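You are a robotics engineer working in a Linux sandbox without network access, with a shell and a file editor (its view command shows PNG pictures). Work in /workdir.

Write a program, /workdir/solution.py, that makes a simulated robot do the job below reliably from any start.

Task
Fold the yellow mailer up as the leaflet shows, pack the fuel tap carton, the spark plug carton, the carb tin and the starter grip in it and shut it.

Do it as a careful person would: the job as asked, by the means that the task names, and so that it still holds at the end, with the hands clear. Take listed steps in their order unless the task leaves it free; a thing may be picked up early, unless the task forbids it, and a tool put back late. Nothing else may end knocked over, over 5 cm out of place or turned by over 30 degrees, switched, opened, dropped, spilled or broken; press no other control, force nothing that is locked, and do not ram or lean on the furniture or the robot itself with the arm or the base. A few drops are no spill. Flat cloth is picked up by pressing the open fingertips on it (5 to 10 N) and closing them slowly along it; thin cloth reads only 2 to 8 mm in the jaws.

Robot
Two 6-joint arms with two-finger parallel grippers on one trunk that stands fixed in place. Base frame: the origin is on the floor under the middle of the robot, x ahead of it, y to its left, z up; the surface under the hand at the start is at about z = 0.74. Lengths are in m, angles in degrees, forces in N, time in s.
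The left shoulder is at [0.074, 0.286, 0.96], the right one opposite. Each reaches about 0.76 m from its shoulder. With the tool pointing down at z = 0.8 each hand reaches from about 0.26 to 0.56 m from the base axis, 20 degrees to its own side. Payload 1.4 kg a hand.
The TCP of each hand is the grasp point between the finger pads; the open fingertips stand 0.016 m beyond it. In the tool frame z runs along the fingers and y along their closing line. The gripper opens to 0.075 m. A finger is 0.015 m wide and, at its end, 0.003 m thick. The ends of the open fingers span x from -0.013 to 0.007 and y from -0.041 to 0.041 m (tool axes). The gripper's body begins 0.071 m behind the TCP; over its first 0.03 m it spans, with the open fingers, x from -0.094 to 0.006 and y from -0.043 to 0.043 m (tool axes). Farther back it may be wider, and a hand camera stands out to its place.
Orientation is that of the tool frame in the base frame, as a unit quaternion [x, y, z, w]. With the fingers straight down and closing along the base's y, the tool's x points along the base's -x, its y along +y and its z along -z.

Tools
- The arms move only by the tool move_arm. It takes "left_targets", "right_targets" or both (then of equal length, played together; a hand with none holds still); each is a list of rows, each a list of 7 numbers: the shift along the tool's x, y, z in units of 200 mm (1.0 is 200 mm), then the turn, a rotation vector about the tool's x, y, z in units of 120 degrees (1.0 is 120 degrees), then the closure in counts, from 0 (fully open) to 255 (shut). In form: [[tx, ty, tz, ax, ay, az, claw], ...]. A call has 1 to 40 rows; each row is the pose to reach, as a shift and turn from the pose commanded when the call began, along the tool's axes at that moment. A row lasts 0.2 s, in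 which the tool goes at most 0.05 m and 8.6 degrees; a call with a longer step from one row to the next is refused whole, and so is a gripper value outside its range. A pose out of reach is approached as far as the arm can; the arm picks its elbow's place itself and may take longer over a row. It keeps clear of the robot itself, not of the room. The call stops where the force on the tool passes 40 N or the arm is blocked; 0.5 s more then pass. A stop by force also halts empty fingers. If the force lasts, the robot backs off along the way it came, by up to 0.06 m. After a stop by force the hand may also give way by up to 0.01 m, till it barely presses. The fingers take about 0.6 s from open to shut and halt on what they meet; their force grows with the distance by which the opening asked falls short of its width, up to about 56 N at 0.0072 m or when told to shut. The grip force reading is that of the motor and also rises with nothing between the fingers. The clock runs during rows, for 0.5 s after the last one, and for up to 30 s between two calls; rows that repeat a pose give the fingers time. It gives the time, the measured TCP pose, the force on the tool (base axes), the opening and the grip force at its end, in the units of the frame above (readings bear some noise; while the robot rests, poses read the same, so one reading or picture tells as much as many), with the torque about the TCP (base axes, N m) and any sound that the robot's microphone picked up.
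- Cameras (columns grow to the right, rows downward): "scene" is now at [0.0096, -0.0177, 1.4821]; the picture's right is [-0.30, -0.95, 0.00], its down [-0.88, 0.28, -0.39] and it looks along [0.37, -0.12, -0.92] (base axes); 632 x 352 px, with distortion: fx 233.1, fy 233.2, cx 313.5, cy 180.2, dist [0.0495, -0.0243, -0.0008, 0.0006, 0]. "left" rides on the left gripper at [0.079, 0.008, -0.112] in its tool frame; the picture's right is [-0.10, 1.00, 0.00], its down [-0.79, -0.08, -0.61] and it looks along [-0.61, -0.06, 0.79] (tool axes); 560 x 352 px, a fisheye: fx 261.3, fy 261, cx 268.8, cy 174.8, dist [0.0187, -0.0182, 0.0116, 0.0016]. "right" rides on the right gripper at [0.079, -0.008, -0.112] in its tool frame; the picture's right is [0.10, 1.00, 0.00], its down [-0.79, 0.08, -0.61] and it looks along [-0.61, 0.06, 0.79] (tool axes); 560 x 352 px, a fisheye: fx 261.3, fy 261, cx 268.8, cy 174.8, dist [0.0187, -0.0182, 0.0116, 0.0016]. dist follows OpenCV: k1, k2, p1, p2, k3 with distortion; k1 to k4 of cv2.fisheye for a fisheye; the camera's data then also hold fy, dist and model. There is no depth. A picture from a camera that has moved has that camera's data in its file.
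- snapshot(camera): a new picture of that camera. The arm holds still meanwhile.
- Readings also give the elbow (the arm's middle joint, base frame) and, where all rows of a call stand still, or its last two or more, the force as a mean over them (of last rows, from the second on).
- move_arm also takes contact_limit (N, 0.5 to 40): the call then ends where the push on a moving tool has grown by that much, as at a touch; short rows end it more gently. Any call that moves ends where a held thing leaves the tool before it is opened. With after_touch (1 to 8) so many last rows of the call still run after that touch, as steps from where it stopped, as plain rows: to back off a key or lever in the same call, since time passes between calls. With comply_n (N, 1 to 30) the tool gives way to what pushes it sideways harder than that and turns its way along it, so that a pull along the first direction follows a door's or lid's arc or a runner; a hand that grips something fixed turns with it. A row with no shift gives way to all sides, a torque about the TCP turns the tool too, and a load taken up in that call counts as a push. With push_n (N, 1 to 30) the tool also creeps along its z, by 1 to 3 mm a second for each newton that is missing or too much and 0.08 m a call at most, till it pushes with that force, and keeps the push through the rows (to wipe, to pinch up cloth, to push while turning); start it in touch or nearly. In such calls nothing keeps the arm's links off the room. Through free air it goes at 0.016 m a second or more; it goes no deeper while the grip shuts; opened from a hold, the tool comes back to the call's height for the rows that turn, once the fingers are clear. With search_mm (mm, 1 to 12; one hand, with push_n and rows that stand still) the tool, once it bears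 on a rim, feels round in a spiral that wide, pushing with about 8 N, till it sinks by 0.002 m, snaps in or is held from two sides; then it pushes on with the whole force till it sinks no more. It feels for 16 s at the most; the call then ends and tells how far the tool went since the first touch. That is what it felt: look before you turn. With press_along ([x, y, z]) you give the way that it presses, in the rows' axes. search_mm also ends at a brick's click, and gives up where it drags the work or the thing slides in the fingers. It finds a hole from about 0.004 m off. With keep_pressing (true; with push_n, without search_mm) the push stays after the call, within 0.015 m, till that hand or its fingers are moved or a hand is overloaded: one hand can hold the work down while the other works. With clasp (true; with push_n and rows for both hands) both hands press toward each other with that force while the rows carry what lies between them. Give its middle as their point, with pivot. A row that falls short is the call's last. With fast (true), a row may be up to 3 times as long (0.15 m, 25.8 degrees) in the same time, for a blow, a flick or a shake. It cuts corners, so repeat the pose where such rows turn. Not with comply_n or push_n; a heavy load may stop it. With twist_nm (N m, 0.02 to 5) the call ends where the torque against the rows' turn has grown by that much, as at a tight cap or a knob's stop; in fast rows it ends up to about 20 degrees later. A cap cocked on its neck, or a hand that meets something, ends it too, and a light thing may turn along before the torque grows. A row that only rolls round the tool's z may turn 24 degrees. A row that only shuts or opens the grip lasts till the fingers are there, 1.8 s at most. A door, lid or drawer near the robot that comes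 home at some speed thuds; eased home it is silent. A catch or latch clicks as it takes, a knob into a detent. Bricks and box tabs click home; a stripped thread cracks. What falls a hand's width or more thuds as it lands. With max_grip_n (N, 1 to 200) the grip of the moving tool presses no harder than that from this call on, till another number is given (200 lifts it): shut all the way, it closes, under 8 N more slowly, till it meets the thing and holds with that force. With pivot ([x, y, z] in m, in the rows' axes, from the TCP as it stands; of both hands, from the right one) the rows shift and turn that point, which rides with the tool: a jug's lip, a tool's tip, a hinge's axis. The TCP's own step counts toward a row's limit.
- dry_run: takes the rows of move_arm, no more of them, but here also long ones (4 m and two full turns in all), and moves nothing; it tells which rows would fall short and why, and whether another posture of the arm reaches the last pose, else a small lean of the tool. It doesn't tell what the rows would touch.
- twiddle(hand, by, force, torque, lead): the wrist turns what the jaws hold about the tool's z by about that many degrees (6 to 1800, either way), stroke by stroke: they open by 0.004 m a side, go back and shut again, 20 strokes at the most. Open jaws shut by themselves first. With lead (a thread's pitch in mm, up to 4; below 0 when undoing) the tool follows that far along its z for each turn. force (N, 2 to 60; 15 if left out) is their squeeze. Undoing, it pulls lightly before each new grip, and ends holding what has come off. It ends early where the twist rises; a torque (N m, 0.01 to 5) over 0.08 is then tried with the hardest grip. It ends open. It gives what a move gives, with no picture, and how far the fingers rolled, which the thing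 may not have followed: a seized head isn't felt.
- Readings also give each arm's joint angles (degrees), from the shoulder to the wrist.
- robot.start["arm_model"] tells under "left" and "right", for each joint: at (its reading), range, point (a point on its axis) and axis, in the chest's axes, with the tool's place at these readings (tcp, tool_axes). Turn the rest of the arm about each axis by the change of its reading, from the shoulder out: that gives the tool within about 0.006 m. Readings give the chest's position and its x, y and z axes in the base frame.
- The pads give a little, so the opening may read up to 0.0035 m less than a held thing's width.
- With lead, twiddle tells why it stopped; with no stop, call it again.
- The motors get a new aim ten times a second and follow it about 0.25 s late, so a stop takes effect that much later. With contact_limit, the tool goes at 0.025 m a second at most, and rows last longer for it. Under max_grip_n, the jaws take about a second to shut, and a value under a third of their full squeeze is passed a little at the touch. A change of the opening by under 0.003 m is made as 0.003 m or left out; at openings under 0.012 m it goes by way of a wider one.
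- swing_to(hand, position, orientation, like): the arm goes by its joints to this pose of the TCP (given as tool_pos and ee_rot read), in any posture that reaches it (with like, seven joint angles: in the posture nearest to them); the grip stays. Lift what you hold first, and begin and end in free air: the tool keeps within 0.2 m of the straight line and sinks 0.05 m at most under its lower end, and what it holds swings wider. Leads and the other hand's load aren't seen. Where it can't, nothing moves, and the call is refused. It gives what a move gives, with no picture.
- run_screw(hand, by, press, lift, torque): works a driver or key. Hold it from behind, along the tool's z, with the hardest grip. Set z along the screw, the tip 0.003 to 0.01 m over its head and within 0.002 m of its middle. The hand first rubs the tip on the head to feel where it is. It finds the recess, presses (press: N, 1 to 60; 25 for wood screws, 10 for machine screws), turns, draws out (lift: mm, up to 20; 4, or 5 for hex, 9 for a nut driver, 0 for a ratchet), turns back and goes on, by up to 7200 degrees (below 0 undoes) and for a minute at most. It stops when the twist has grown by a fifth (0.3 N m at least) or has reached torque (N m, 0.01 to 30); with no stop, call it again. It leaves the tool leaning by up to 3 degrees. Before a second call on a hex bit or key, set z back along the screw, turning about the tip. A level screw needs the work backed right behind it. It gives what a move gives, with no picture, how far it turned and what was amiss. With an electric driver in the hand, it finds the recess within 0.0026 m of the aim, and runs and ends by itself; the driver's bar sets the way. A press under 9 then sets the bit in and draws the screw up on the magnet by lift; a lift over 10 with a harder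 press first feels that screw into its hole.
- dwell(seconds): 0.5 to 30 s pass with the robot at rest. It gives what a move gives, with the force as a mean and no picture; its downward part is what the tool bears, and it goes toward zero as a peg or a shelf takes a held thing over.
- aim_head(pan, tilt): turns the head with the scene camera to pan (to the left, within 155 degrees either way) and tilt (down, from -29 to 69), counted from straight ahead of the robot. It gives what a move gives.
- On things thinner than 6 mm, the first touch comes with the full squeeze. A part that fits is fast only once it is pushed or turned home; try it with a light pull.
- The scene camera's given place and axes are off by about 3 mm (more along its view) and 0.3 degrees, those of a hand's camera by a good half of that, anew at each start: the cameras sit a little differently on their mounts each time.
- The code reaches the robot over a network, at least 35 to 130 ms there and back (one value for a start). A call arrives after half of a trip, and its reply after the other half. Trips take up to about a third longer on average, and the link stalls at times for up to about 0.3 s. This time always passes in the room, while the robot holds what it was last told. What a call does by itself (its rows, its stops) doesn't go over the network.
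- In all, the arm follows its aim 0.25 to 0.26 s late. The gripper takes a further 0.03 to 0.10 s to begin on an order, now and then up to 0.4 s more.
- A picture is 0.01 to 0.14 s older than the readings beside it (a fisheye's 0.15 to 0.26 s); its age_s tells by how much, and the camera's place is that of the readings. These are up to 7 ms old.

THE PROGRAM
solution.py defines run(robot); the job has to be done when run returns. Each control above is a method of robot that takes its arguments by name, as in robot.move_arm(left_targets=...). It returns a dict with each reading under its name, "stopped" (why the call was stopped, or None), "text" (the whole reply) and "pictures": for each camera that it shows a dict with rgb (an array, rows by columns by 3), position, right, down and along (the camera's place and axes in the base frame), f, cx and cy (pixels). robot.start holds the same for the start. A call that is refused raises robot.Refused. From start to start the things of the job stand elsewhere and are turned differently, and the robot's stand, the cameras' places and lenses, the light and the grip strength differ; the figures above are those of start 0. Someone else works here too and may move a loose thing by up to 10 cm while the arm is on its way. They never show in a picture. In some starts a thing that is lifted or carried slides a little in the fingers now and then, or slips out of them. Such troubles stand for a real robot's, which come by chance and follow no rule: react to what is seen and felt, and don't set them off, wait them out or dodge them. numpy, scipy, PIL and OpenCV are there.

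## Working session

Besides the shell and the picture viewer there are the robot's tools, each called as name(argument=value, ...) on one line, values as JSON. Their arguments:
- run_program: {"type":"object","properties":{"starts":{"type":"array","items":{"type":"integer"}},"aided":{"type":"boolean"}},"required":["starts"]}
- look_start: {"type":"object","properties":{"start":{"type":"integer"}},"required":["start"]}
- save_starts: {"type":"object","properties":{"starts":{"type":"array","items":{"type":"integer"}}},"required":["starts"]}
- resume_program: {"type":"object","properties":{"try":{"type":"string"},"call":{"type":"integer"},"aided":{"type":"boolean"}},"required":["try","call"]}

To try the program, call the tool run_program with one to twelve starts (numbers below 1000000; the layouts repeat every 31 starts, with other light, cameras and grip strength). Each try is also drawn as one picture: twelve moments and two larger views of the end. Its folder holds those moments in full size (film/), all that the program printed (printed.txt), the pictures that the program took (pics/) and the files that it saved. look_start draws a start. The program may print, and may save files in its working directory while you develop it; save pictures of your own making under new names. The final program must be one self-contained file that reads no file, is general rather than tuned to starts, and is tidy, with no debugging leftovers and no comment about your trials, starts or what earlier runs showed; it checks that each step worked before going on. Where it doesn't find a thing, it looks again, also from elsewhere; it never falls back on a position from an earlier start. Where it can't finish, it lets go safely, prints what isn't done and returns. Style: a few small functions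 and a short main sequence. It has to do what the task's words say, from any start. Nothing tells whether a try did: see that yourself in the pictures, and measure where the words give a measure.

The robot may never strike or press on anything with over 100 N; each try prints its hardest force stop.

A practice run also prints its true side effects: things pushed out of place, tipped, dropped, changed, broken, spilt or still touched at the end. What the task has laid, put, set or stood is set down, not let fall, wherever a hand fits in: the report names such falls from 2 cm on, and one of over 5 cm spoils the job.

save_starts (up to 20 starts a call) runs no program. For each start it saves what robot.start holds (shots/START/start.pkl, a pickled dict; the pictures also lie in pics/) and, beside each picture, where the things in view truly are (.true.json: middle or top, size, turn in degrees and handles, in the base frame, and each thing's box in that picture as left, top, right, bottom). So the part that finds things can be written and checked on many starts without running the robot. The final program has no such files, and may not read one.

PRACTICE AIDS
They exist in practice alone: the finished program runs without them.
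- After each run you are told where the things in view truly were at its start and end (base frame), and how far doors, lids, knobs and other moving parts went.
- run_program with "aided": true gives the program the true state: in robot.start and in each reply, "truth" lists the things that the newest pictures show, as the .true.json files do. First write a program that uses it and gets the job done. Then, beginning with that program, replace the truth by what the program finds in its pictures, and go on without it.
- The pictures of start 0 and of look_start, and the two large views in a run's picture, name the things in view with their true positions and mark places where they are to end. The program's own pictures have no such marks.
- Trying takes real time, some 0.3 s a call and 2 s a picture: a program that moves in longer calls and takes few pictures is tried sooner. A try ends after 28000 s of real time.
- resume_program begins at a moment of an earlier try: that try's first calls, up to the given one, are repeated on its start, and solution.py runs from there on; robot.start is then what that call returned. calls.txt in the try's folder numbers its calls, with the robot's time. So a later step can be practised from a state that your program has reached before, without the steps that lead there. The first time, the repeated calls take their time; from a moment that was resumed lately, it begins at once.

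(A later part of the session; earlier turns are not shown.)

run_program(starts=[3011,3015,3031,3013,3012,3021,3027,3008,3024,3019,3025,3032])

```text
start 3011: the program ran to its end; ended at 1261 s after 593 calls; force stops 0; side effects: none; picture: runs/093_start3011/film.png
truly, at the start (base frame, m): yellow mailer middle [0.318, -0.091, 0.741], turned -76.0 degrees; fuel tap carton middle [0.435, -0.378, 0.751], turned 57.0 degrees; yellow mailer inside top [0.321, -0.09, 0.743], turned -76.0 degrees; spark plug carton middle [0.305, 0.307, 0.751], turned 161.0 degrees; carb tin middle [0.197, -0.365, 0.749], turned 14.0 degrees; starter grip middle [0.457, 0.168, 0.749], turned 105.0 degrees; yellow mailer left wall top middle [0.276, 0.079, 0.741], turned to 0.0 degrees (shut 90.0, open 0.0); yellow mailer left back ear middle [0.38, 0.063, 0.741], turned to 0.0 degrees (shut 90.0, open 0.0); yellow mailer left outer wall middle [0.285, 0.045, 0.741], turned to 0.0 degrees (shut 90.0, open 0.0); yellow mailer left inner wall middle [0.268, 0.113, 0.741], turned to 0.0 degrees (shut 90.0, open 0.0); yellow mailer left front ear middle [0.192, 0.018, 0.741], turned to -0.0 degrees (shut 90.0, open 0.0); yellow mailer left lid wing middle [0.48, 0.073, 0.741], turned to 0.0 degrees (shut 90.0, open 0.0); yellow mailer right front ear middle [0.255, -0.245, 0.741], turned to -0.0 degrees (shut 90.0, open 0.0); yellow mailer right outer wall middle [0.351, -0.227, 0.741], turned to 0.0 degrees (shut 90.0, open 0.0); yellow mailer front wall middle [0.223, -0.114, 0.741], turned to 0.0 degrees (shut 90.0, open 0.0); yellow mailer back wall middle [0.413, -0.068, 0.741], turned to -0.0 degrees (shut 90.0, open 0.0)
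truly, at the end (base frame, m): yellow mailer right wall top middle [0.416, -0.063, 0.805], turned to 83.0 degrees (shut 90.0, open 0.0); yellow mailer left wall top middle [0.413, 0.148, 0.805], turned to 80.6 degrees (shut 90.0, open 0.0); yellow mailer right lid wing middle [0.415, -0.053, 0.779], turned to 93.6 degrees (shut 90.0, open 0.0); yellow mailer right outer wall middle [0.416, -0.066, 0.773], turned to 89.6 degrees (shut 90.0, open 0.0); yellow mailer left outer wall middle [0.412, 0.151, 0.773], turned to 89.6 degrees (shut 90.0, open 0.0); yellow mailer left lid wing middle [0.412, 0.137, 0.779], turned to 95.5 degrees (shut 90.0, open 0.0); yellow mailer right inner wall middle [0.415, -0.059, 0.774], turned to 96.3 degrees (shut 90.0, open 0.0); yellow mailer left inner wall middle [0.413, 0.144, 0.775], turned to 98.6 degrees (shut 90.0, open 0.0); yellow mailer lid middle [0.414, 0.043, 0.802], turned to 90.9 degrees (shut 90.0, open 0.0); yellow mailer back wall middle [0.48, 0.043, 0.773], turned to 91.1 degrees (shut 90.0, open 0.0); yellow mailer front wall middle [0.347, 0.042, 0.773], turned to 89.3 degrees (shut 90.0, open 0.0); mailer leaflet middle [0.641, -0.417, 0.873], turned -93.0 degrees
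truly, parts that move: yellow mailer left wall top turns from 90 (shut) to 0 (open) degrees: 0 at the start, -0.2 to 99.4 on the way, 80.6 at the end; yellow mailer left back ear turns from 90 (shut) to 0 (open) degrees: 0 at the start, -21.8 to 150.1 on the way, 89.6 at the end; yellow mailer left outer wall turns from 90 (shut) to 0 (open) degrees: 0 at the start, -5 to 90.4 on the way, 89.6 at the end; yellow mailer left inner wall turns from 90 (shut) to 0 (open) degrees: 0 at the start, 0 to 111.8 on the way, 98.6 at the end; yellow mailer left front ear turns from 90 (shut) to 0 (open) degrees: -0 at the start, -0 to 169.9 on the way, 89.6 at the end; yellow mailer left lid wing turns from 90 (shut) to 0 (open) degrees: 0 at the start, -13.8 to 165.3 on the way, 95.5 at the end; yellow mailer right front ear turns from 90 (shut) to 0 (open) degrees: -0 at the start, -0 to 172 on the way, 89.6 at the end; yellow mailer right outer wall turns from 90 (shut) to 0 (open) degrees: 0 at the start, 0 to 90.8 on the way, 89.6 at the end
The mailer is folded, packed and shut.

start 3015: the program ran to its end; ended at 1240 s after 591 calls; force stops 0; side effects: none; picture: runs/093_start3015/film.png
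truly, at the start (base frame, m): yellow mailer middle [0.305, -0.052, 0.741], turned -54.0 degrees; fuel tap carton middle [0.263, -0.38, 0.751], turned 35.0 degrees; yellow mailer inside top [0.308, -0.049, 0.743], turned -54.0 degrees; spark plug carton middle [0.424, 0.266, 0.751], turned -131.0 degrees; carb tin middle [0.464, -0.354, 0.749], turned -40.0 degrees; starter grip middle [0.234, 0.219, 0.749], turned 151.0 degrees; yellow mailer left outer wall middle [0.223, 0.062, 0.741], turned to 0.0 degrees (shut 90.0, open 0.0); yellow mailer left back ear middle [0.304, 0.114, 0.741], turned to 0.0 degrees (shut 90.0, open 0.0); yellow mailer left wall top middle [0.202, 0.09, 0.741], turned to 0.0 degrees (shut 90.0, open 0.0); yellow mailer left inner wall middle [0.182, 0.118, 0.741], turned to 0.0 degrees (shut 90.0, open 0.0); yellow mailer back wall middle [0.385, 0.006, 0.741], turned to -0.0 degrees (shut 90.0, open 0.0); yellow mailer left front ear middle [0.148, 0.001, 0.741], turned to -0.0 degrees (shut 90.0, open 0.0); yellow mailer right front ear middle [0.306, -0.218, 0.741], turned to -0.0 degrees (shut 90.0, open 0.0); yellow mailer front wall middle [0.226, -0.109, 0.741], turned to 0.0 degrees (shut 90.0, open 0.0); yellow mailer right outer wall middle [0.387, -0.165, 0.741], turned to 0.0 degrees (shut 90.0, open 0.0); yellow mailer left lid wing middle [0.393, 0.161, 0.741], turned to 0.0 degrees (shut 90.0, open 0.0)
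truly, at the end (base frame, m): yellow mailer middle [0.411, 0.039, 0.741], turned -90.0 degrees; fuel tap carton middle [0.43, -0.004, 0.754], turned 93.0 degrees; yellow mailer inside top [0.415, 0.039, 0.743], turned -90.0 degrees; spark plug carton middle [0.386, 0.067, 0.754], turned 90.0 degrees; carb tin middle [0.382, -0.01, 0.752], turned -39.0 degrees; starter grip middle [0.431, 0.074, 0.752], turned 89.0 degrees; yellow mailer left wall top middle [0.41, 0.144, 0.805], turned to 83.2 degrees (shut 90.0, open 0.0); yellow mailer right lid wing middle [0.471, -0.072, 0.873], turned to 53.1 degrees (shut 90.0, open 0.0); yellow mailer right wall top middle [0.411, -0.066, 0.805], turned to 83.5 degrees (shut 90.0, open 0.0); yellow mailer left lid wing middle [0.466, 0.133, 0.874], turned to 97.9 degrees (shut 90.0, open 0.0); yellow mailer left outer wall middle [0.41, 0.147, 0.773], turned to 89.6 degrees (shut 90.0, open 0.0); yellow mailer right outer wall middle [0.411, -0.07, 0.773], turned to 89.6 degrees (shut 90.0, open 0.0); yellow mailer left inner wall middle [0.41, 0.14, 0.774], turned to 96.1 degrees (shut 90.0, open 0.0); yellow mailer right inner wall middle [0.411, -0.063, 0.774], turned to 95.9 degrees (shut 90.0, open 0.0); yellow mailer front wall middle [0.344, 0.039, 0.773], turned to 89.6 degrees (shut 90.0, open 0.0); yellow mailer tuck flap middle [0.48, 0.039, 0.952], turned to 55.6 degrees (shut 90.0, open 0.0)
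truly, parts that move: yellow mailer left outer wall turns from 90 (shut) to 0 (open) degrees: 0 at the start, -5.6 to 90.5 on the way, 89.6 at the end; yellow mailer left back ear turns from 90 (shut) to 0 (open) degrees: 0 at the start, -30.1 to 159.5 on the way, 89.6 at the end; yellow mailer left wall top turns from 90 (shut) to 0 (open) degrees: 0 at the start, -0.2 to 99.2 on the way, 83.2 at the end; yellow mailer left inner wall turns from 90 (shut) to 0 (open) degrees: 0 at the start, 0 to 107 on the way, 96.1 at the end; yellow mailer back wall turns from 90 (shut) to 0 (open) degrees: -0 at the start, -6.2 to 148.4 on the way, 89.3 at the end; yellow mailer left front ear turns from 90 (shut) to 0 (open) degrees: -0 at the start, -0 to 169.1 on the way, 89.6 at the end; yellow mailer right front ear turns from 90 (shut) to 0 (open) degrees: -0 at the start, -0 to 171.5 on the way, 89.6 at the end; yellow mailer front wall turns from 90 (shut) to 0 (open) degrees: 0 at the start, 0 to 92.1 on the way, 89.6 at the end
the mailer does not look as it should
the mailer does not look as it should
the mailer does not look as it should
the mailer does not look as it should
Not done: fold in the left wing, fold in the right wing, shut the lid

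start 3031: the program ran to its end; ended at 1209 s after 562 calls; force stops 0; side effects: none; picture: runs/093_start3031/film.png
truly, at the start (base frame, m): yellow mailer middle [0.288, -0.054, 0.741], turned -78.0 degrees; fuel tap carton middle [0.296, -0.425, 0.751], turned -106.0 degrees; yellow mailer inside top [0.292, -0.053, 0.743], turned -78.0 degrees; spark plug carton middle [0.269, 0.253, 0.751], turned -153.0 degrees; carb tin middle [0.379, -0.378, 0.749], turned -65.0 degrees; starter grip middle [0.528, 0.183, 0.749], turned -21.0 degrees; yellow mailer left outer wall middle [0.259, 0.083, 0.741], turned to 0.0 degrees (shut 90.0, open 0.0); yellow mailer left wall top middle [0.252, 0.117, 0.741], turned to 0.0 degrees (shut 90.0, open 0.0); yellow mailer left back ear middle [0.355, 0.098, 0.741], turned to 0.0 degrees (shut 90.0, open 0.0); yellow mailer left front ear middle [0.166, 0.058, 0.741], turned to -0.0 degrees (shut 90.0, open 0.0); yellow mailer left inner wall middle [0.245, 0.151, 0.741], turned to 0.0 degrees (shut 90.0, open 0.0); yellow mailer right wall top middle [0.323, -0.225, 0.741], turned to 0.0 degrees (shut 90.0, open 0.0); yellow mailer right outer wall middle [0.316, -0.191, 0.741], turned to 0.0 degrees (shut 90.0, open 0.0); yellow mailer right inner wall middle [0.33, -0.259, 0.741], turned to 0.0 degrees (shut 90.0, open 0.0); yellow mailer back wall middle [0.384, -0.034, 0.741], turned to -0.0 degrees (shut 90.0, open 0.0); yellow mailer front wall middle [0.192, -0.074, 0.741], turned to 0.0 degrees (shut 90.0, open 0.0)
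truly, at the end (base frame, m): yellow mailer right wall top middle [0.412, -0.089, 0.805], turned to 85.0 degrees (shut 90.0, open 0.0); yellow mailer left wall top middle [0.407, 0.121, 0.805], turned to 81.9 degrees (shut 90.0, open 0.0); yellow mailer right lid wing middle [0.411, -0.079, 0.779], turned to 95.7 degrees (shut 90.0, open 0.0); yellow mailer right outer wall middle [0.412, -0.092, 0.773], turned to 89.6 degrees (shut 90.0, open 0.0); yellow mailer right inner wall middle [0.412, -0.085, 0.774], turned to 94.3 degrees (shut 90.0, open 0.0); yellow mailer left outer wall middle [0.407, 0.125, 0.773], turned to 89.6 degrees (shut 90.0, open 0.0); yellow mailer left lid wing middle [0.407, 0.111, 0.779], turned to 95.2 degrees (shut 90.0, open 0.0); yellow mailer left inner wall middle [0.407, 0.117, 0.774], turned to 97.4 degrees (shut 90.0, open 0.0); yellow mailer lid middle [0.41, 0.016, 0.802], turned to 90.9 degrees (shut 90.0, open 0.0); yellow mailer back wall middle [0.475, 0.018, 0.773], turned to 91.1 degrees (shut 90.0, open 0.0); yellow mailer front wall middle [0.343, 0.014, 0.773], turned to 89.3 degrees (shut 90.0, open 0.0); mailer leaflet middle [0.622, -0.444, 0.873], turned -98.0 degrees
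truly, parts that move: yellow mailer left outer wall turns from 90 (shut) to 0 (open) degrees: 0 at the start, -5.4 to 90.5 on the way, 89.6 at the end; yellow mailer left wall top turns from 90 (shut) to 0 (open) degrees: 0 at the start, -0.2 to 99.2 on the way, 81.9 at the end; yellow mailer left back ear turns from 90 (shut) to 0 (open) degrees: 0 at the start, -27.8 to 157.8 on the way, 89.6 at the end; yellow mailer left front ear turns from 90 (shut) to 0 (open) degrees: -0 at the start, -0 to 171.9 on the way, 89.6 at the end; yellow mailer left inner wall turns from 90 (shut) to 0 (open) degrees: 0 at the start, 0 to 108.7 on the way, 97.4 at the end; yellow mailer right wall top turns from 90 (shut) to 0 (open) degrees: 0 at the start, -0.8 to 99.3 on the way, 85 at the end; yellow mailer right outer wall turns from 90 (shut) to 0 (open) degrees: 0 at the start, 0 to 90.8 on the way, 89.6 at the end; yellow mailer right inner wall turns from 90 (shut) to 0 (open) degrees: 0 at the start, 0 to 109.5 on the way, 94.3 at the end
The mailer is folded, packed and shut.

start 3013: the program ran to its end; ended at 1243 s after 564 calls; force stops 0; side effects: none; picture: runs/093_start3013/film.png
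truly, at the start (base frame, m): yellow mailer middle [0.302, 0.088, 0.741], turned -102.0 degrees; fuel tap carton middle [0.401, -0.245, 0.751], turned 51.0 degrees; yellow mailer inside top [0.306, 0.087, 0.743], turned -102.0 degrees; spark plug carton middle [0.385, 0.414, 0.751], turned 101.0 degrees; carb tin middle [0.255, -0.327, 0.749], turned 27.0 degrees; starter grip middle [0.477, 0.292, 0.749], turned 156.0 degrees; yellow mailer left outer wall middle [0.333, 0.225, 0.741], turned to 0.0 degrees (shut 90.0, open 0.0); yellow mailer right wall top middle [0.265, -0.083, 0.741], turned to 0.0 degrees (shut 90.0, open 0.0); yellow mailer right back ear middle [0.368, -0.065, 0.741], turned to 0.0 degrees (shut 90.0, open 0.0); yellow mailer left wall top middle [0.34, 0.259, 0.741], turned to 0.0 degrees (shut 90.0, open 0.0); yellow mailer right outer wall middle [0.272, -0.049, 0.741], turned to 0.0 degrees (shut 90.0, open 0.0); yellow mailer right inner wall middle [0.257, -0.116, 0.741], turned to 0.0 degrees (shut 90.0, open 0.0); yellow mailer left back ear middle [0.426, 0.199, 0.741], turned to 0.0 degrees (shut 90.0, open 0.0); yellow mailer left inner wall middle [0.348, 0.292, 0.741], turned to 0.0 degrees (shut 90.0, open 0.0); yellow mailer left front ear middle [0.237, 0.241, 0.741], turned to -0.0 degrees (shut 90.0, open 0.0); yellow mailer back wall middle [0.398, 0.067, 0.741], turned to -0.0 degrees (shut 90.0, open 0.0)
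truly, at the end (base frame, m): yellow mailer left wall top middle [0.405, 0.1, 0.805], turned to 82.4 degrees (shut 90.0, open 0.0); yellow mailer right wall top middle [0.422, -0.11, 0.805], turned to 85.0 degrees (shut 90.0, open 0.0); yellow mailer left outer wall middle [0.404, 0.103, 0.773], turned to 89.6 degrees (shut 90.0, open 0.0); yellow mailer left lid wing middle [0.405, 0.089, 0.779], turned to 97.4 degrees (shut 90.0, open 0.0); yellow mailer left inner wall middle [0.405, 0.096, 0.774], turned to 96.9 degrees (shut 90.0, open 0.0); yellow mailer right lid wing middle [0.421, -0.102, 0.779], turned to 89.1 degrees (shut 90.0, open 0.0); yellow mailer right outer wall middle [0.423, -0.113, 0.773], turned to 89.6 degrees (shut 90.0, open 0.0); yellow mailer right inner wall middle [0.422, -0.106, 0.774], turned to 94.3 degrees (shut 90.0, open 0.0); yellow mailer lid middle [0.414, -0.005, 0.802], turned to 91.0 degrees (shut 90.0, open 0.0); yellow mailer back wall middle [0.479, 0.001, 0.773], turned to 91.1 degrees (shut 90.0, open 0.0); yellow mailer front wall middle [0.347, -0.011, 0.773], turned to 89.3 degrees (shut 90.0, open 0.0); mailer leaflet middle [0.704, -0.315, 0.873], turned -97.0 degrees
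truly, parts that move: yellow mailer left outer wall turns from 90 (shut) to 0 (open) degrees: 0 at the start, -5.9 to 90.5 on the way, 89.6 at the end; yellow mailer right wall top turns from 90 (shut) to 0 (open) degrees: 0 at the start, -0.7 to 99.3 on the way, 85 at the end; yellow mailer right back ear turns from 90 (shut) to 0 (open) degrees: 0 at the start, -27.8 to 151.6 on the way, 89.6 at the end; yellow mailer left wall top turns from 90 (shut) to 0 (open) degrees: 0 at the start, -0.2 to 99.2 on the way, 82.4 at the end; yellow mailer right outer wall turns from 90 (shut) to 0 (open) degrees: 0 at the start, -0.1 to 90.8 on the way, 89.6 at the end; yellow mailer right inner wall turns from 90 (shut) to 0 (open) degrees: 0 at the start, 0 to 104.2 on the way, 94.3 at the end; yellow mailer left back ear turns from 90 (shut) to 0 (open) degrees: 0 at the start, -27.9 to 159.1 on the way, 89.6 at the end; yellow mailer left inner wall turns from 90 (shut) to 0 (open) degrees: 0 at the start, 0 to 106 on the way, 96.9 at the end
The mailer is folded, packed and shut.

start 3012: the program ran to its end; ended at 1233 s after 571 calls; force stops 0; side effects: none; picture: runs/093_start3012/film.png
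truly, at the start (base frame, m): yellow mailer middle [0.297, 0.094, 0.741], turned -101.0 degrees; fuel tap carton middle [0.252, -0.302, 0.751], turned 158.0 degrees; yellow mailer inside top [0.301, 0.094, 0.743], turned -101.0 degrees; spark plug carton middle [0.359, 0.439, 0.751], turned -131.0 degrees; carb tin middle [0.369, -0.169, 0.749], turned -179.0 degrees; starter grip middle [0.533, 0.257, 0.749], turned 24.0 degrees; yellow mailer right back ear middle [0.366, -0.056, 0.741], turned to 0.0 degrees (shut 90.0, open 0.0); yellow mailer right wall top middle [0.264, -0.077, 0.741], turned to 0.0 degrees (shut 90.0, open 0.0); yellow mailer right outer wall middle [0.27, -0.043, 0.741], turned to 0.0 degrees (shut 90.0, open 0.0); yellow mailer right inner wall middle [0.257, -0.111, 0.741], turned to 0.0 degrees (shut 90.0, open 0.0); yellow mailer right lid wing middle [0.466, -0.061, 0.741], turned to 0.0 degrees (shut 90.0, open 0.0); yellow mailer right front ear middle [0.176, -0.02, 0.741], turned to -0.0 degrees (shut 90.0, open 0.0); yellow mailer back wall middle [0.393, 0.076, 0.741], turned to -0.0 degrees (shut 90.0, open 0.0); yellow mailer lid middle [0.488, 0.057, 0.741], turned to -0.0 degrees (shut 90.0, open 0.0); yellow mailer front wall middle [0.201, 0.113, 0.741], turned to 0.0 degrees (shut 90.0, open 0.0); yellow mailer tuck flap middle [0.579, 0.04, 0.741], turned to -0.0 degrees (shut 90.0, open 0.0)
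truly, at the end (base frame, m): yellow mailer left wall top middle [0.409, 0.102, 0.805], turned to 82.4 degrees (shut 90.0, open 0.0); yellow mailer right wall top middle [0.415, -0.108, 0.805], turned to 84.9 degrees (shut 90.0, open 0.0); yellow mailer left outer wall middle [0.409, 0.105, 0.773], turned to 89.6 degrees (shut 90.0, open 0.0); yellow mailer left lid wing middle [0.41, 0.091, 0.779], turned to 98.0 degrees (shut 90.0, open 0.0); yellow mailer left inner wall middle [0.409, 0.098, 0.774], turned to 96.9 degrees (shut 90.0, open 0.0); yellow mailer right outer wall middle [0.415, -0.112, 0.773], turned to 89.6 degrees (shut 90.0, open 0.0); yellow mailer right lid wing middle [0.414, -0.097, 0.779], turned to 98.4 degrees (shut 90.0, open 0.0); yellow mailer right inner wall middle [0.415, -0.104, 0.774], turned to 94.4 degrees (shut 90.0, open 0.0); yellow mailer lid middle [0.413, -0.003, 0.802], turned to 91.2 degrees (shut 90.0, open 0.0); yellow mailer back wall middle [0.478, -0.001, 0.773], turned to 90.9 degrees (shut 90.0, open 0.0); yellow mailer front wall middle [0.345, -0.005, 0.773], turned to 89.4 degrees (shut 90.0, open 0.0); mailer leaflet middle [0.759, -0.238, 0.873], turned -90.0 degrees
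truly, parts that move: yellow mailer right back ear turns from 90 (shut) to 0 (open) degrees: 0 at the start, -21.8 to 153.7 on the way, 89.6 at the end; yellow mailer right wall top turns from 90 (shut) to 0 (open) degrees: 0 at the start, -0.8 to 98.9 on the way, 84.9 at the end; yellow mailer right outer wall turns from 90 (shut) to 0 (open) degrees: 0 at the start, 0 to 90.7 on the way, 89.6 at the end; yellow mailer right inner wall turns from 90 (shut) to 0 (open) degrees: 0 at the start, 0 to 110.1 on the way, 94.4 at the end; yellow mailer right lid wing turns from 90 (shut) to 0 (open) degrees: 0 at the start, 0 to 170.3 on the way, 98.4 at the end; yellow mailer right front ear turns from 90 (shut) to 0 (open) degrees: -0 at the start, -0 to 169.6 on the way, 89.6 at the end; yellow mailer back wall turns from 90 (shut) to 0 (open) degrees: -0 at the start, -5.8 to 145.4 on the way, 90.9 at the end; yellow mailer lid turns from 90 (shut) to 0 (open) degrees: -0 at the start, -24.5 to 91.2 on the way, 91.2 at the end
The mailer is folded, packed and shut.

start 3021: the program ran to its end; ended at 1278 s after 578 calls; force stops 0; side effects: none; picture: runs/093_start3021/film.png
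truly, at the start (base frame, m): yellow mailer middle [0.463, -0.017, 0.741], turned -2.0 degrees; fuel tap carton middle [0.383, -0.251, 0.751], turned -1.0 degrees; yellow mailer inside top [0.463, -0.013, 0.743], turned -2.0 degrees; spark plug carton middle [0.207, 0.263, 0.751], turned 37.0 degrees; carb tin middle [0.475, -0.262, 0.749], turned 67.0 degrees; starter grip middle [0.427, 0.416, 0.749], turned 110.0 degrees; yellow mailer left lid wing middle [0.349, 0.183, 0.741], turned to 0.0 degrees (shut 90.0, open 0.0); yellow mailer left back ear middle [0.332, 0.084, 0.741], turned to 0.0 degrees (shut 90.0, open 0.0); yellow mailer lid middle [0.469, 0.178, 0.741], turned to 0.0 degrees (shut 90.0, open 0.0); yellow mailer tuck flap middle [0.472, 0.27, 0.741], turned to -0.0 degrees (shut 90.0, open 0.0); yellow mailer back wall middle [0.466, 0.081, 0.741], turned to -0.0 degrees (shut 90.0, open 0.0); yellow mailer left outer wall middle [0.323, -0.012, 0.741], turned to 0.0 degrees (shut 90.0, open 0.0); yellow mailer left wall top middle [0.288, -0.011, 0.741], turned to 0.0 degrees (shut 90.0, open 0.0); yellow mailer left inner wall middle [0.254, -0.01, 0.741], turned to 0.0 degrees (shut 90.0, open 0.0); yellow mailer right lid wing middle [0.59, 0.175, 0.741], turned to 0.0 degrees (shut 90.0, open 0.0); yellow mailer right back ear middle [0.601, 0.076, 0.741], turned to 0.0 degrees (shut 90.0, open 0.0)
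truly, at the end (base frame, m): yellow mailer right wall top middle [0.42, -0.11, 0.805], turned to 83.6 degrees (shut 90.0, open 0.0); yellow mailer left wall top middle [0.415, 0.1, 0.805], turned to 80.6 degrees (shut 90.0, open 0.0); yellow mailer right outer wall middle [0.42, -0.113, 0.773], turned to 89.6 degrees (shut 90.0, open 0.0); yellow mailer right lid wing middle [0.42, -0.1, 0.779], turned to 95.6 degrees (shut 90.0, open 0.0); yellow mailer left outer wall middle [0.415, 0.104, 0.773], turned to 89.6 degrees (shut 90.0, open 0.0); yellow mailer left lid wing middle [0.415, 0.09, 0.779], turned to 94.4 degrees (shut 90.0, open 0.0); yellow mailer left inner wall middle [0.415, 0.096, 0.775], turned to 98.7 degrees (shut 90.0, open 0.0); yellow mailer right inner wall middle [0.42, -0.106, 0.774], turned to 95.7 degrees (shut 90.0, open 0.0); yellow mailer lid middle [0.418, -0.005, 0.802], turned to 91.0 degrees (shut 90.0, open 0.0); yellow mailer back wall middle [0.484, -0.003, 0.773], turned to 91.1 degrees (shut 90.0, open 0.0); yellow mailer front wall middle [0.351, -0.007, 0.773], turned to 89.3 degrees (shut 90.0, open 0.0); mailer leaflet middle [0.716, -0.354, 0.873], turned -89.0 degrees
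truly, parts that move: yellow mailer left lid wing turns from 90 (shut) to 0 (open) degrees: 0 at the start, -17.1 to 167.7 on the way, 94.4 at the end; yellow mailer left back ear turns from 90 (shut) to 0 (open) degrees: 0 at the start, -27 to 156 on the way, 89.6 at the end; yellow mailer lid turns from 90 (shut) to 0 (open) degrees: 0 at the start, -22 to 91 on the way, 91 at the end; yellow mailer tuck flap turns from 90 (shut) to 0 (open) degrees: -0 at the start, -1.5 to 126.5 on the way, 88.6 at the end; yellow mailer back wall turns from 90 (shut) to 0 (open) degrees: -0 at the start, -6.1 to 147.1 on the way, 91.1 at the end; yellow mailer left outer wall turns from 90 (shut) to 0 (open) degrees: 0 at the start, -4.9 to 90.5 on the way, 89.6 at the end; yellow mailer left wall top turns from 90 (shut) to 0 (open) degrees: 0 at the start, -0.2 to 99.1 on the way, 80.6 at the end; yellow mailer left inner wall turns from 90 (shut) to 0 (open) degrees: 0 at the start, 0 to 115.5 on the way, 98.7 at the end
The mailer is folded, packed and shut.

start 3027: the program ran to its end; ended at 201 s after 156 calls; force stops 0; side effects: none; picture: runs/093_start3027/film.png
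truly, at the start (base frame, m): yellow mailer middle [0.411, -0.061, 0.741], turned -89.0 degrees; fuel tap carton middle [0.423, -0.415, 0.751], turned -45.0 degrees; yellow mailer inside top [0.415, -0.061, 0.743], turned -89.0 degrees; spark plug carton middle [0.306, 0.288, 0.751], turned 96.0 degrees; carb tin middle [0.548, -0.286, 0.749], turned -132.0 degrees; starter grip middle [0.581, 0.198, 0.749], turned 118.0 degrees; yellow mailer left front ear middle [0.312, 0.072, 0.741], turned to -0.0 degrees (shut 90.0, open 0.0); yellow mailer left wall top middle [0.408, 0.113, 0.741], turned to 0.0 degrees (shut 90.0, open 0.0); yellow mailer left outer wall middle [0.409, 0.079, 0.741], turned to 0.0 degrees (shut 90.0, open 0.0); yellow mailer left inner wall middle [0.408, 0.148, 0.741], turned to 0.0 degrees (shut 90.0, open 0.0); yellow mailer right front ear middle [0.316, -0.198, 0.741], turned to -0.0 degrees (shut 90.0, open 0.0); yellow mailer front wall middle [0.313, -0.063, 0.741], turned to 0.0 degrees (shut 90.0, open 0.0); yellow mailer right wall top middle [0.414, -0.236, 0.741], turned to 0.0 degrees (shut 90.0, open 0.0); yellow mailer right outer wall middle [0.413, -0.201, 0.741], turned to 0.0 degrees (shut 90.0, open 0.0); yellow mailer right inner wall middle [0.414, -0.271, 0.741], turned to 0.0 degrees (shut 90.0, open 0.0); yellow mailer left back ear middle [0.506, 0.075, 0.741], turned to 0.0 degrees (shut 90.0, open 0.0)
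truly, at the end (base frame, m): yellow mailer middle [0.411, -0.061, 0.741], turned -89.0 degrees; fuel tap carton middle [0.423, -0.415, 0.751], turned -45.0 degrees; yellow mailer inside top [0.415, -0.061, 0.743], turned -89.0 degrees; spark plug carton middle [0.448, 0.451, 0.751], turned 179.0 degrees; carb tin middle [0.549, -0.284, 0.749], turned -132.0 degrees; starter grip middle [0.581, 0.198, 0.749], turned 118.0 degrees; yellow mailer left inner wall middle [0.408, 0.148, 0.741], turned to 0.0 degrees (shut 90.0, open 0.0); yellow mailer right inner wall middle [0.414, -0.271, 0.741], turned to 0.0 degrees (shut 90.0, open 0.0); yellow mailer left wall top middle [0.408, 0.113, 0.741], turned to 0.0 degrees (shut 90.0, open 0.0); yellow mailer right wall top middle [0.414, -0.236, 0.741], turned to 0.0 degrees (shut 90.0, open 0.0); yellow mailer right front ear middle [0.316, -0.198, 0.741], turned to -0.0 degrees (shut 90.0, open 0.0); yellow mailer left front ear middle [0.312, 0.072, 0.741], turned to -0.0 degrees (shut 90.0, open 0.0); yellow mailer left outer wall middle [0.409, 0.079, 0.741], turned to 0.0 degrees (shut 90.0, open 0.0); yellow mailer right outer wall middle [0.413, -0.201, 0.741], turned to 0.0 degrees (shut 90.0, open 0.0); yellow mailer left back ear middle [0.506, 0.075, 0.741], turned to 0.0 degrees (shut 90.0, open 0.0); yellow mailer right back ear middle [0.51, -0.195, 0.741], turned to 0.0 degrees (shut 90.0, open 0.0)
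truly, parts that move: yellow mailer left front ear turns from 90 (shut) to 0 (open) degrees: -0 at the start, -0 to -0 on the way, -0 at the end; yellow mailer left wall top turns from 90 (shut) to 0 (open) degrees: 0 at the start, 0 to 0 on the way, 0 at the end; yellow mailer left outer wall turns from 90 (shut) to 0 (open) degrees: 0 at the start, 0 to 0 on the way, 0 at the end; yellow mailer left inner wall turns from 90 (shut) to 0 (open) degrees: 0 at the start, 0 to 0 on the way, 0 at the end; yellow mailer right front ear turns from 90 (shut) to 0 (open) degrees: -0 at the start, -0 to -0 on the way, -0 at the end; yellow mailer front wall turns from 90 (shut) to 0 (open) degrees: 0 at the start, 0 to 0 on the way, 0 at the end; yellow mailer right wall top turns from 90 (shut) to 0 (open) degrees: 0 at the start, 0 to 0 on the way, 0 at the end; yellow mailer right outer wall turns from 90 (shut) to 0 (open) degrees: 0 at the start, 0 to 0 on the way, 0 at the end
there is no room for the carb tin
there is no room for the carb tin
there is no room for the carb tin
there is no room for the carb tin
Not done: make room, crease the front wall, crease the back wall, raise the back wall, stand the back wall upright, fold in the left back ear, fold in the left front ear, fold in the right back ear, fold in the right front ear, raise the right wall, roll the right wall in, raise the left wall, roll the left wall in, pack the fuel tap carton, pack the carb tin, pack the starter grip, pack the spark plug carton, fold the tuck flap, crease the wings, fold in the left wing, fold in the right wing, shut the lid

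start 3008: the program ran to its end; ended at 1251 s after 578 calls; force stops 0; side effects: none; picture: runs/093_start3008/film.png
truly, at the start (base frame, m): yellow mailer middle [0.438, -0.121, 0.741], turned -61.0 degrees; fuel tap carton middle [0.428, -0.42, 0.751], turned 70.0 degrees; yellow mailer inside top [0.441, -0.119, 0.743], turned -61.0 degrees; spark plug carton middle [0.565, 0.249, 0.751], turned 67.0 degrees; carb tin middle [0.675, -0.349, 0.749], turned 90.0 degrees; starter grip middle [0.436, 0.194, 0.749], turned -48.0 degrees; yellow mailer left inner wall middle [0.338, 0.063, 0.741], turned to 0.0 degrees (shut 90.0, open 0.0); yellow mailer left wall top middle [0.354, 0.033, 0.741], turned to 0.0 degrees (shut 90.0, open 0.0); yellow mailer right front ear middle [0.417, -0.286, 0.741], turned to -0.0 degrees (shut 90.0, open 0.0); yellow mailer left outer wall middle [0.371, 0.002, 0.741], turned to 0.0 degrees (shut 90.0, open 0.0); yellow mailer front wall middle [0.352, -0.168, 0.741], turned to 0.0 degrees (shut 90.0, open 0.0); yellow mailer left front ear middle [0.288, -0.049, 0.741], turned to -0.0 degrees (shut 90.0, open 0.0); yellow mailer left back ear middle [0.458, 0.044, 0.741], turned to 0.0 degrees (shut 90.0, open 0.0); yellow mailer right outer wall middle [0.505, -0.244, 0.741], turned to 0.0 degrees (shut 90.0, open 0.0); yellow mailer right wall top middle [0.521, -0.275, 0.741], turned to 0.0 degrees (shut 90.0, open 0.0); yellow mailer right inner wall middle [0.538, -0.305, 0.741], turned to 0.0 degrees (shut 90.0, open 0.0)
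truly, at the end (base frame, m): yellow mailer left wall top middle [0.415, 0.098, 0.805], turned to 81.9 degrees (shut 90.0, open 0.0); yellow mailer right wall top middle [0.421, -0.112, 0.805], turned to 83.9 degrees (shut 90.0, open 0.0); yellow mailer left outer wall middle [0.415, 0.102, 0.773], turned to 89.6 degrees (shut 90.0, open 0.0); yellow mailer left lid wing middle [0.415, 0.088, 0.779], turned to 95.4 degrees (shut 90.0, open 0.0); yellow mailer right outer wall middle [0.422, -0.115, 0.773], turned to 89.6 degrees (shut 90.0, open 0.0); yellow mailer right lid wing middle [0.421, -0.102, 0.779], turned to 95.4 degrees (shut 90.0, open 0.0); yellow mailer left inner wall middle [0.415, 0.094, 0.774], turned to 97.4 degrees (shut 90.0, open 0.0); yellow mailer right inner wall middle [0.421, -0.108, 0.774], turned to 95.4 degrees (shut 90.0, open 0.0); yellow mailer lid middle [0.419, -0.007, 0.802], turned to 90.9 degrees (shut 90.0, open 0.0); yellow mailer back wall middle [0.484, -0.005, 0.773], turned to 91.1 degrees (shut 90.0, open 0.0); yellow mailer front wall middle [0.351, -0.009, 0.773], turned to 89.3 degrees (shut 90.0, open 0.0)
truly, parts that move: yellow mailer left inner wall turns from 90 (shut) to 0 (open) degrees: 0 at the start, 0 to 106.2 on the way, 97.4 at the end; yellow mailer left wall top turns from 90 (shut) to 0 (open) degrees: 0 at the start, -0.2 to 99.6 on the way, 81.9 at the end; yellow mailer right front ear turns from 90 (shut) to 0 (open) degrees: -0 at the start, -0 to 172 on the way, 89.6 at the end; yellow mailer left outer wall turns from 90 (shut) to 0 (open) degrees: 0 at the start, -4.7 to 90.4 on the way, 89.6 at the end; yellow mailer front wall turns from 90 (shut) to 0 (open) degrees: 0 at the start,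 0 to 92 on the way, 89.3 at the end; yellow mailer left front ear turns from 90 (shut) to 0 (open) degrees: -0 at the start, -0 to 169.8 on the way, 89.6 at the end; yellow mailer left back ear turns from 90 (shut) to 0 (open) degrees: 0 at the start, -22.4 to 152.2 on the way, 89.6 at the end; yellow mailer right outer wall turns from 90 (shut) to 0 (open) degrees: 0 at the start, 0 to 90.8 on the way, 89.6 at the end
The mailer is folded, packed and shut.

start 3024: the program ran to its end; ended at 1388 s after 678 calls; force stops 0; side effects: none; picture: runs/093_start3024/film.png
truly, at the start (base frame, m): yellow mailer middle [0.398, -0.045, 0.741], turned -33.0 degrees; fuel tap carton middle [0.285, -0.479, 0.751], turned 13.0 degrees; yellow mailer inside top [0.4, -0.042, 0.743], turned -33.0 degrees; spark plug carton middle [0.24, 0.227, 0.751], turned -35.0 degrees; carb tin middle [0.336, -0.315, 0.749], turned 36.0 degrees; starter grip middle [0.243, 0.322, 0.749], turned 179.0 degrees; yellow mailer left wall top middle [0.251, 0.049, 0.741], turned to 0.0 degrees (shut 90.0, open 0.0); yellow mailer left inner wall middle [0.223, 0.068, 0.741], turned to 0.0 degrees (shut 90.0, open 0.0); yellow mailer left outer wall middle [0.281, 0.031, 0.741], turned to 0.0 degrees (shut 90.0, open 0.0); yellow mailer left back ear middle [0.337, 0.109, 0.741], turned to 0.0 degrees (shut 90.0, open 0.0); yellow mailer front wall middle [0.345, -0.128, 0.741], turned to 0.0 degrees (shut 90.0, open 0.0); yellow mailer right front ear middle [0.459, -0.2, 0.741], turned to -0.0 degrees (shut 90.0, open 0.0); yellow mailer left front ear middle [0.233, -0.054, 0.741], turned to -0.0 degrees (shut 90.0, open 0.0); yellow mailer left lid wing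 middle [0.403, 0.185, 0.741], turned to 0.0 degrees (shut 90.0, open 0.0); yellow mailer back wall middle [0.452, 0.037, 0.741], turned to -0.0 degrees (shut 90.0, open 0.0); yellow mailer right outer wall middle [0.516, -0.121, 0.741], turned to 0.0 degrees (shut 90.0, open 0.0)
truly, at the end (base frame, m): yellow mailer left wall top middle [0.397, 0.172, 0.805], turned to 82.0 degrees (shut 90.0, open 0.0); yellow mailer right wall top middle [0.408, -0.038, 0.805], turned to 82.3 degrees (shut 90.0, open 0.0); yellow mailer left outer wall middle [0.397, 0.175, 0.773], turned to 89.6 degrees (shut 90.0, open 0.0); yellow mailer left lid wing middle [0.398, 0.16, 0.779], turned to 97.9 degrees (shut 90.0, open 0.0); yellow mailer left inner wall middle [0.398, 0.168, 0.774], turned to 97.3 degrees (shut 90.0, open 0.0); yellow mailer right lid wing middle [0.407, -0.029, 0.779], turned to 93.2 degrees (shut 90.0, open 0.0); yellow mailer right outer wall middle [0.408, -0.042, 0.773], turned to 89.6 degrees (shut 90.0, open 0.0); yellow mailer right inner wall middle [0.407, -0.035, 0.774], turned to 97.0 degrees (shut 90.0, open 0.0); yellow mailer lid middle [0.403, 0.067, 0.802], turned to 91.0 degrees (shut 90.0, open 0.0); yellow mailer back wall middle [0.468, 0.07, 0.773], turned to 91.1 degrees (shut 90.0, open 0.0); yellow mailer front wall middle [0.336, 0.063, 0.773], turned to 89.3 degrees (shut 90.0, open 0.0); mailer leaflet middle [0.638, -0.44, 0.873], turned -80.0 degrees
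truly, parts that move: yellow mailer left wall top turns from 90 (shut) to 0 (open) degrees: 0 at the start, -0.2 to 99 on the way, 82 at the end; yellow mailer left inner wall turns from 90 (shut) to 0 (open) degrees: 0 at the start, 0 to 111.4 on the way, 97.3 at the end; yellow mailer left outer wall turns from 90 (shut) to 0 (open) degrees: 0 at the start, -4.9 to 90.5 on the way, 89.6 at the end; yellow mailer left back ear turns from 90 (shut) to 0 (open) degrees: 0 at the start, -27.8 to 158.1 on the way, 89.6 at the end; yellow mailer front wall turns from 90 (shut) to 0 (open) degrees: 0 at the start, 0 to 92.1 on the way, 89.3 at the end; yellow mailer right front ear turns from 90 (shut) to 0 (open) degrees: -0 at the start, -0 to 170.3 on the way, 89.6 at the end; yellow mailer left front ear turns from 90 (shut) to 0 (open) degrees: -0 at the start, -0 to 172 on the way, 89.6 at the end; yellow mailer left lid wing turns from 90 (shut) to 0 (open) degrees: 0 at the start, -14.8 to 169.4 on the way, 97.9 at the end
the carb tin slipped out of the fingers
the starter grip slipped out of the fingers
The mailer is folded, packed and shut.

start 3019: the program ran to its end; ended at 1239 s after 549 calls; force stops 0; side effects: none; picture: runs/093_start3019/film.png
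truly, at the start (base frame, m): yellow mailer middle [0.368, -0.016, 0.741], turned -101.0 degrees; fuel tap carton middle [0.549, -0.293, 0.751], turned -96.0 degrees; yellow mailer inside top [0.372, -0.017, 0.743], turned -101.0 degrees; spark plug carton middle [0.325, 0.311, 0.751], turned -103.0 degrees; carb tin middle [0.489, -0.415, 0.749], turned -90.0 degrees; starter grip middle [0.643, 0.193, 0.749], turned -117.0 degrees; yellow mailer left front ear middle [0.298, 0.134, 0.741], turned to -0.0 degrees (shut 90.0, open 0.0); yellow mailer front wall middle [0.272, 0.002, 0.741], turned to 0.0 degrees (shut 90.0, open 0.0); yellow mailer left outer wall middle [0.394, 0.121, 0.741], turned to 0.0 degrees (shut 90.0, open 0.0); yellow mailer left wall top middle [0.401, 0.155, 0.741], turned to 0.0 degrees (shut 90.0, open 0.0); yellow mailer left inner wall middle [0.408, 0.189, 0.741], turned to 0.0 degrees (shut 90.0, open 0.0); yellow mailer left back ear middle [0.488, 0.098, 0.741], turned to 0.0 degrees (shut 90.0, open 0.0); yellow mailer right front ear middle [0.248, -0.131, 0.741], turned to -0.0 degrees (shut 90.0, open 0.0); yellow mailer right inner wall middle [0.328, -0.222, 0.741], turned to 0.0 degrees (shut 90.0, open 0.0); yellow mailer back wall middle [0.464, -0.035, 0.741], turned to -0.0 degrees (shut 90.0, open 0.0); yellow mailer right outer wall middle [0.342, -0.154, 0.741], turned to 0.0 degrees (shut 90.0, open 0.0)
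truly, at the end (base frame, m): yellow mailer right wall top middle [0.404, -0.105, 0.805], turned to 84.5 degrees (shut 90.0, open 0.0); yellow mailer left wall top middle [0.389, 0.105, 0.805], turned to 83.6 degrees (shut 90.0, open 0.0); yellow mailer right lid wing middle [0.4, -0.093, 0.787], turned to 98.4 degrees (shut 90.0, open 0.0); yellow mailer left lid wing middle [0.387, 0.094, 0.787], turned to 98.2 degrees (shut 90.0, open 0.0); yellow mailer right outer wall middle [0.404, -0.108, 0.773], turned to 89.6 degrees (shut 90.0, open 0.0); yellow mailer right inner wall middle [0.404, -0.101, 0.774], turned to 94.8 degrees (shut 90.0, open 0.0); yellow mailer left outer wall middle [0.389, 0.109, 0.773], turned to 89.6 degrees (shut 90.0, open 0.0); yellow mailer left inner wall middle [0.389, 0.102, 0.774], turned to 95.7 degrees (shut 90.0, open 0.0); yellow mailer lid middle [0.398, 0.001, 0.81], turned to 84.1 degrees (shut 90.0, open 0.0); yellow mailer back wall middle [0.462, 0.005, 0.773], turned to 90.6 degrees (shut 90.0, open 0.0); yellow mailer tuck flap middle [0.333, -0.004, 0.788], turned to 94.6 degrees (shut 90.0, open 0.0); yellow mailer front wall middle [0.329, -0.004, 0.773], turned to 88.7 degrees (shut 90.0, open 0.0); mailer leaflet middle [0.776, -0.404, 0.873], turned -92.0 degrees
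truly, parts that move: yellow mailer left front ear turns from 90 (shut) to 0 (open) degrees: -0 at the start, -0 to 171.2 on the way, 89.6 at the end; yellow mailer front wall turns from 90 (shut) to 0 (open) degrees: 0 at the start, 0 to 92.1 on the way, 88.7 at the end; yellow mailer left outer wall turns from 90 (shut) to 0 (open) degrees: 0 at the start, -5.5 to 90.5 on the way, 89.6 at the end; yellow mailer left wall top turns from 90 (shut) to 0 (open) degrees: 0 at the start, -0.2 to 99.3 on the way, 83.6 at the end; yellow mailer left inner wall turns from 90 (shut) to 0 (open) degrees: 0 at the start, 0 to 108.3 on the way, 95.7 at the end; yellow mailer left back ear turns from 90 (shut) to 0 (open) degrees: 0 at the start, -27.8 to 157.7 on the way, 89.6 at the end; yellow mailer right front ear turns from 90 (shut) to 0 (open) degrees: -0 at the start, -0 to 171 on the way, 89.6 at the end; yellow mailer right inner wall turns from 90 (shut) to 0 (open) degrees: 0 at the start, 0 to 108.6 on the way, 94.8 at the end
The mailer is folded, packed and shut.

start 3025: the program ran to its end; ended at 1222 s after 564 calls; force stops 0; side effects: none; picture: runs/093_start3025/film.png
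truly, at the start (base frame, m): yellow mailer middle [0.379, 0.102, 0.741], turned -97.0 degrees; fuel tap carton middle [0.335, -0.251, 0.751], turned 32.0 degrees; yellow mailer inside top [0.383, 0.101, 0.743], turned -97.0 degrees; spark plug carton middle [0.579, 0.363, 0.751], turned -179.0 degrees; carb tin middle [0.546, -0.262, 0.749], turned -97.0 degrees; starter grip middle [0.655, 0.29, 0.749], turned 64.0 degrees; yellow mailer right inner wall middle [0.354, -0.106, 0.741], turned to 0.0 degrees (shut 90.0, open 0.0); yellow mailer right wall top middle [0.359, -0.072, 0.741], turned to 0.0 degrees (shut 90.0, open 0.0); yellow mailer right outer wall middle [0.363, -0.037, 0.741], turned to 0.0 degrees (shut 90.0, open 0.0); yellow mailer right front ear middle [0.267, -0.02, 0.741], turned to -0.0 degrees (shut 90.0, open 0.0); yellow mailer left front ear middle [0.299, 0.247, 0.741], turned to -0.0 degrees (shut 90.0, open 0.0); yellow mailer front wall middle [0.282, 0.114, 0.741], turned to 0.0 degrees (shut 90.0, open 0.0); yellow mailer right back ear middle [0.459, -0.043, 0.741], turned to 0.0 degrees (shut 90.0, open 0.0); yellow mailer left outer wall middle [0.396, 0.241, 0.741], turned to 0.0 degrees (shut 90.0, open 0.0); yellow mailer left wall top middle [0.4, 0.276, 0.741], turned to 0.0 degrees (shut 90.0, open 0.0); yellow mailer left inner wall middle [0.404, 0.31, 0.741], turned to 0.0 degrees (shut 90.0, open 0.0)
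truly, at the end (base frame, m): yellow mailer left wall top middle [0.412, 0.103, 0.805], turned to 82.1 degrees (shut 90.0, open 0.0); yellow mailer right wall top middle [0.414, -0.108, 0.805], turned to 83.6 degrees (shut 90.0, open 0.0); yellow mailer left outer wall middle [0.412, 0.106, 0.773], turned to 89.6 degrees (shut 90.0, open 0.0); yellow mailer left lid wing middle [0.412, 0.092, 0.779], turned to 96.1 degrees (shut 90.0, open 0.0); yellow mailer left inner wall middle [0.412, 0.099, 0.774], turned to 97.1 degrees (shut 90.0, open 0.0); yellow mailer right outer wall middle [0.414, -0.111, 0.773], turned to 89.6 degrees (shut 90.0, open 0.0); yellow mailer right lid wing middle [0.414, -0.096, 0.779], turned to 97.3 degrees (shut 90.0, open 0.0); yellow mailer right inner wall middle [0.414, -0.104, 0.774], turned to 95.7 degrees (shut 90.0, open 0.0); yellow mailer lid middle [0.414, -0.002, 0.802], turned to 91.0 degrees (shut 90.0, open 0.0); yellow mailer back wall middle [0.479, -0.002, 0.773], turned to 91.0 degrees (shut 90.0, open 0.0); yellow mailer front wall middle [0.346, -0.003, 0.773], turned to 89.3 degrees (shut 90.0, open 0.0); mailer leaflet middle [0.754, -0.343, 0.873], turned -101.0 degrees
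truly, parts that move: yellow mailer right inner wall turns from 90 (shut) to 0 (open) degrees: 0 at the start, 0 to 109.8 on the way, 95.7 at the end; yellow mailer right wall top turns from 90 (shut) to 0 (open) degrees: 0 at the start, -0.7 to 99.1 on the way, 83.6 at the end; yellow mailer right outer wall turns from 90 (shut) to 0 (open) degrees: 0 at the start, 0 to 90.8 on the way, 89.6 at the end; yellow mailer right front ear turns from 90 (shut) to 0 (open) degrees: -0 at the start, -0 to 172 on the way, 89.6 at the end; yellow mailer left front ear turns from 90 (shut) to 0 (open) degrees: -0 at the start, -0 to 170.9 on the way, 89.6 at the end; yellow mailer front wall turns from 90 (shut) to 0 (open) degrees: 0 at the start, 0 to 92 on the way, 89.3 at the end; yellow mailer right back ear turns from 90 (shut) to 0 (open) degrees: 0 at the start, -27.8 to 154.8 on the way, 89.6 at the end; yellow mailer left outer wall turns from 90 (shut) to 0 (open) degrees: 0 at the start, -5.7 to 90.5 on the way, 89.6 at the end
The mailer is folded, packed and shut.

start 3032: the program ran to its end; ended at 1302 s after 613 calls; force stops 0; side effects: none; picture: runs/093_start3032/film.png
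truly, at the start (base frame, m): yellow mailer middle [0.376, 0.031, 0.741], turned -78.0 degrees; fuel tap carton middle [0.23, -0.135, 0.751], turned -94.0 degrees; yellow mailer inside top [0.38, 0.032, 0.743], turned -78.0 degrees; spark plug carton middle [0.241, 0.338, 0.751], turned 129.0 degrees; carb tin middle [0.359, -0.288, 0.749], turned -43.0 degrees; starter grip middle [0.462, 0.272, 0.749], turned -67.0 degrees; yellow mailer right front ear middle [0.31, -0.121, 0.741], turned to -0.0 degrees (shut 90.0, open 0.0); yellow mailer left outer wall middle [0.346, 0.168, 0.741], turned to 0.0 degrees (shut 90.0, open 0.0); yellow mailer left wall top middle [0.338, 0.202, 0.741], turned to 0.0 degrees (shut 90.0, open 0.0); yellow mailer left inner wall middle [0.331, 0.235, 0.741], turned to 0.0 degrees (shut 90.0, open 0.0); yellow mailer right outer wall middle [0.406, -0.106, 0.741], turned to 0.0 degrees (shut 90.0, open 0.0); yellow mailer left back ear middle [0.441, 0.183, 0.741], turned to 0.0 degrees (shut 90.0, open 0.0); yellow mailer right wall top middle [0.413, -0.14, 0.741], turned to 0.0 degrees (shut 90.0, open 0.0); yellow mailer left front ear middle [0.252, 0.142, 0.741], turned to -0.0 degrees (shut 90.0, open 0.0); yellow mailer right inner wall middle [0.42, -0.173, 0.741], turned to 0.0 degrees (shut 90.0, open 0.0); yellow mailer front wall middle [0.28, 0.01, 0.741], turned to 0.0 degrees (shut 90.0, open 0.0)
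truly, at the end (base frame, m): yellow mailer left wall top middle [0.411, 0.148, 0.805], turned to 81.9 degrees (shut 90.0, open 0.0); yellow mailer right wall top middle [0.414, -0.062, 0.805], turned to 84.0 degrees (shut 90.0, open 0.0); yellow mailer left lid wing middle [0.41, 0.138, 0.779], turned to 94.0 degrees (shut 90.0, open 0.0); yellow mailer left outer wall middle [0.411, 0.152, 0.773], turned to 89.6 degrees (shut 90.0, open 0.0); yellow mailer right lid wing middle [0.414, -0.052, 0.779], turned to 94.0 degrees (shut 90.0, open 0.0); yellow mailer right outer wall middle [0.414, -0.065, 0.773], turned to 89.6 degrees (shut 90.0, open 0.0); yellow mailer left inner wall middle [0.411, 0.144, 0.774], turned to 97.4 degrees (shut 90.0, open 0.0); yellow mailer right inner wall middle [0.414, -0.058, 0.774], turned to 95.3 degrees (shut 90.0, open 0.0); yellow mailer lid middle [0.413, 0.043, 0.802], turned to 90.9 degrees (shut 90.0, open 0.0); yellow mailer back wall middle [0.478, 0.044, 0.773], turned to 91.1 degrees (shut 90.0, open 0.0); yellow mailer front wall middle [0.346, 0.042, 0.773], turned to 89.3 degrees (shut 90.0, open 0.0); mailer leaflet middle [0.644, -0.356, 0.873], turned -102.0 degrees
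truly, parts that move: yellow mailer right front ear turns from 90 (shut) to 0 (open) degrees: -0 at the start, -0 to 172 on the way, 89.6 at the end; yellow mailer left outer wall turns from 90 (shut) to 0 (open) degrees: 0 at the start, -6.7 to 90.5 on the way, 89.6 at the end; yellow mailer left wall top turns from 90 (shut) to 0 (open) degrees: 0 at the start, -0.2 to 99.4 on the way, 81.9 at the end; yellow mailer left inner wall turns from 90 (shut) to 0 (open) degrees: 0 at the start, 0 to 110 on the way, 97.4 at the end; yellow mailer right outer wall turns from 90 (shut) to 0 (open) degrees: 0 at the start, 0 to 90.8 on the way, 89.6 at the end; yellow mailer left back ear turns from 90 (shut) to 0 (open) degrees: 0 at the start, -27.8 to 154.5 on the way, 89.6 at the end; yellow mailer right wall top turns from 90 (shut) to 0 (open) degrees: 0 at the start, -0.8 to 99.1 on the way, 84 at the end; yellow mailer left front ear turns from 90 (shut) to 0 (open) degrees: -0 at the start, -0 to 170.3 on the way, 89.6 at the end
The mailer is folded, packed and shut.
```

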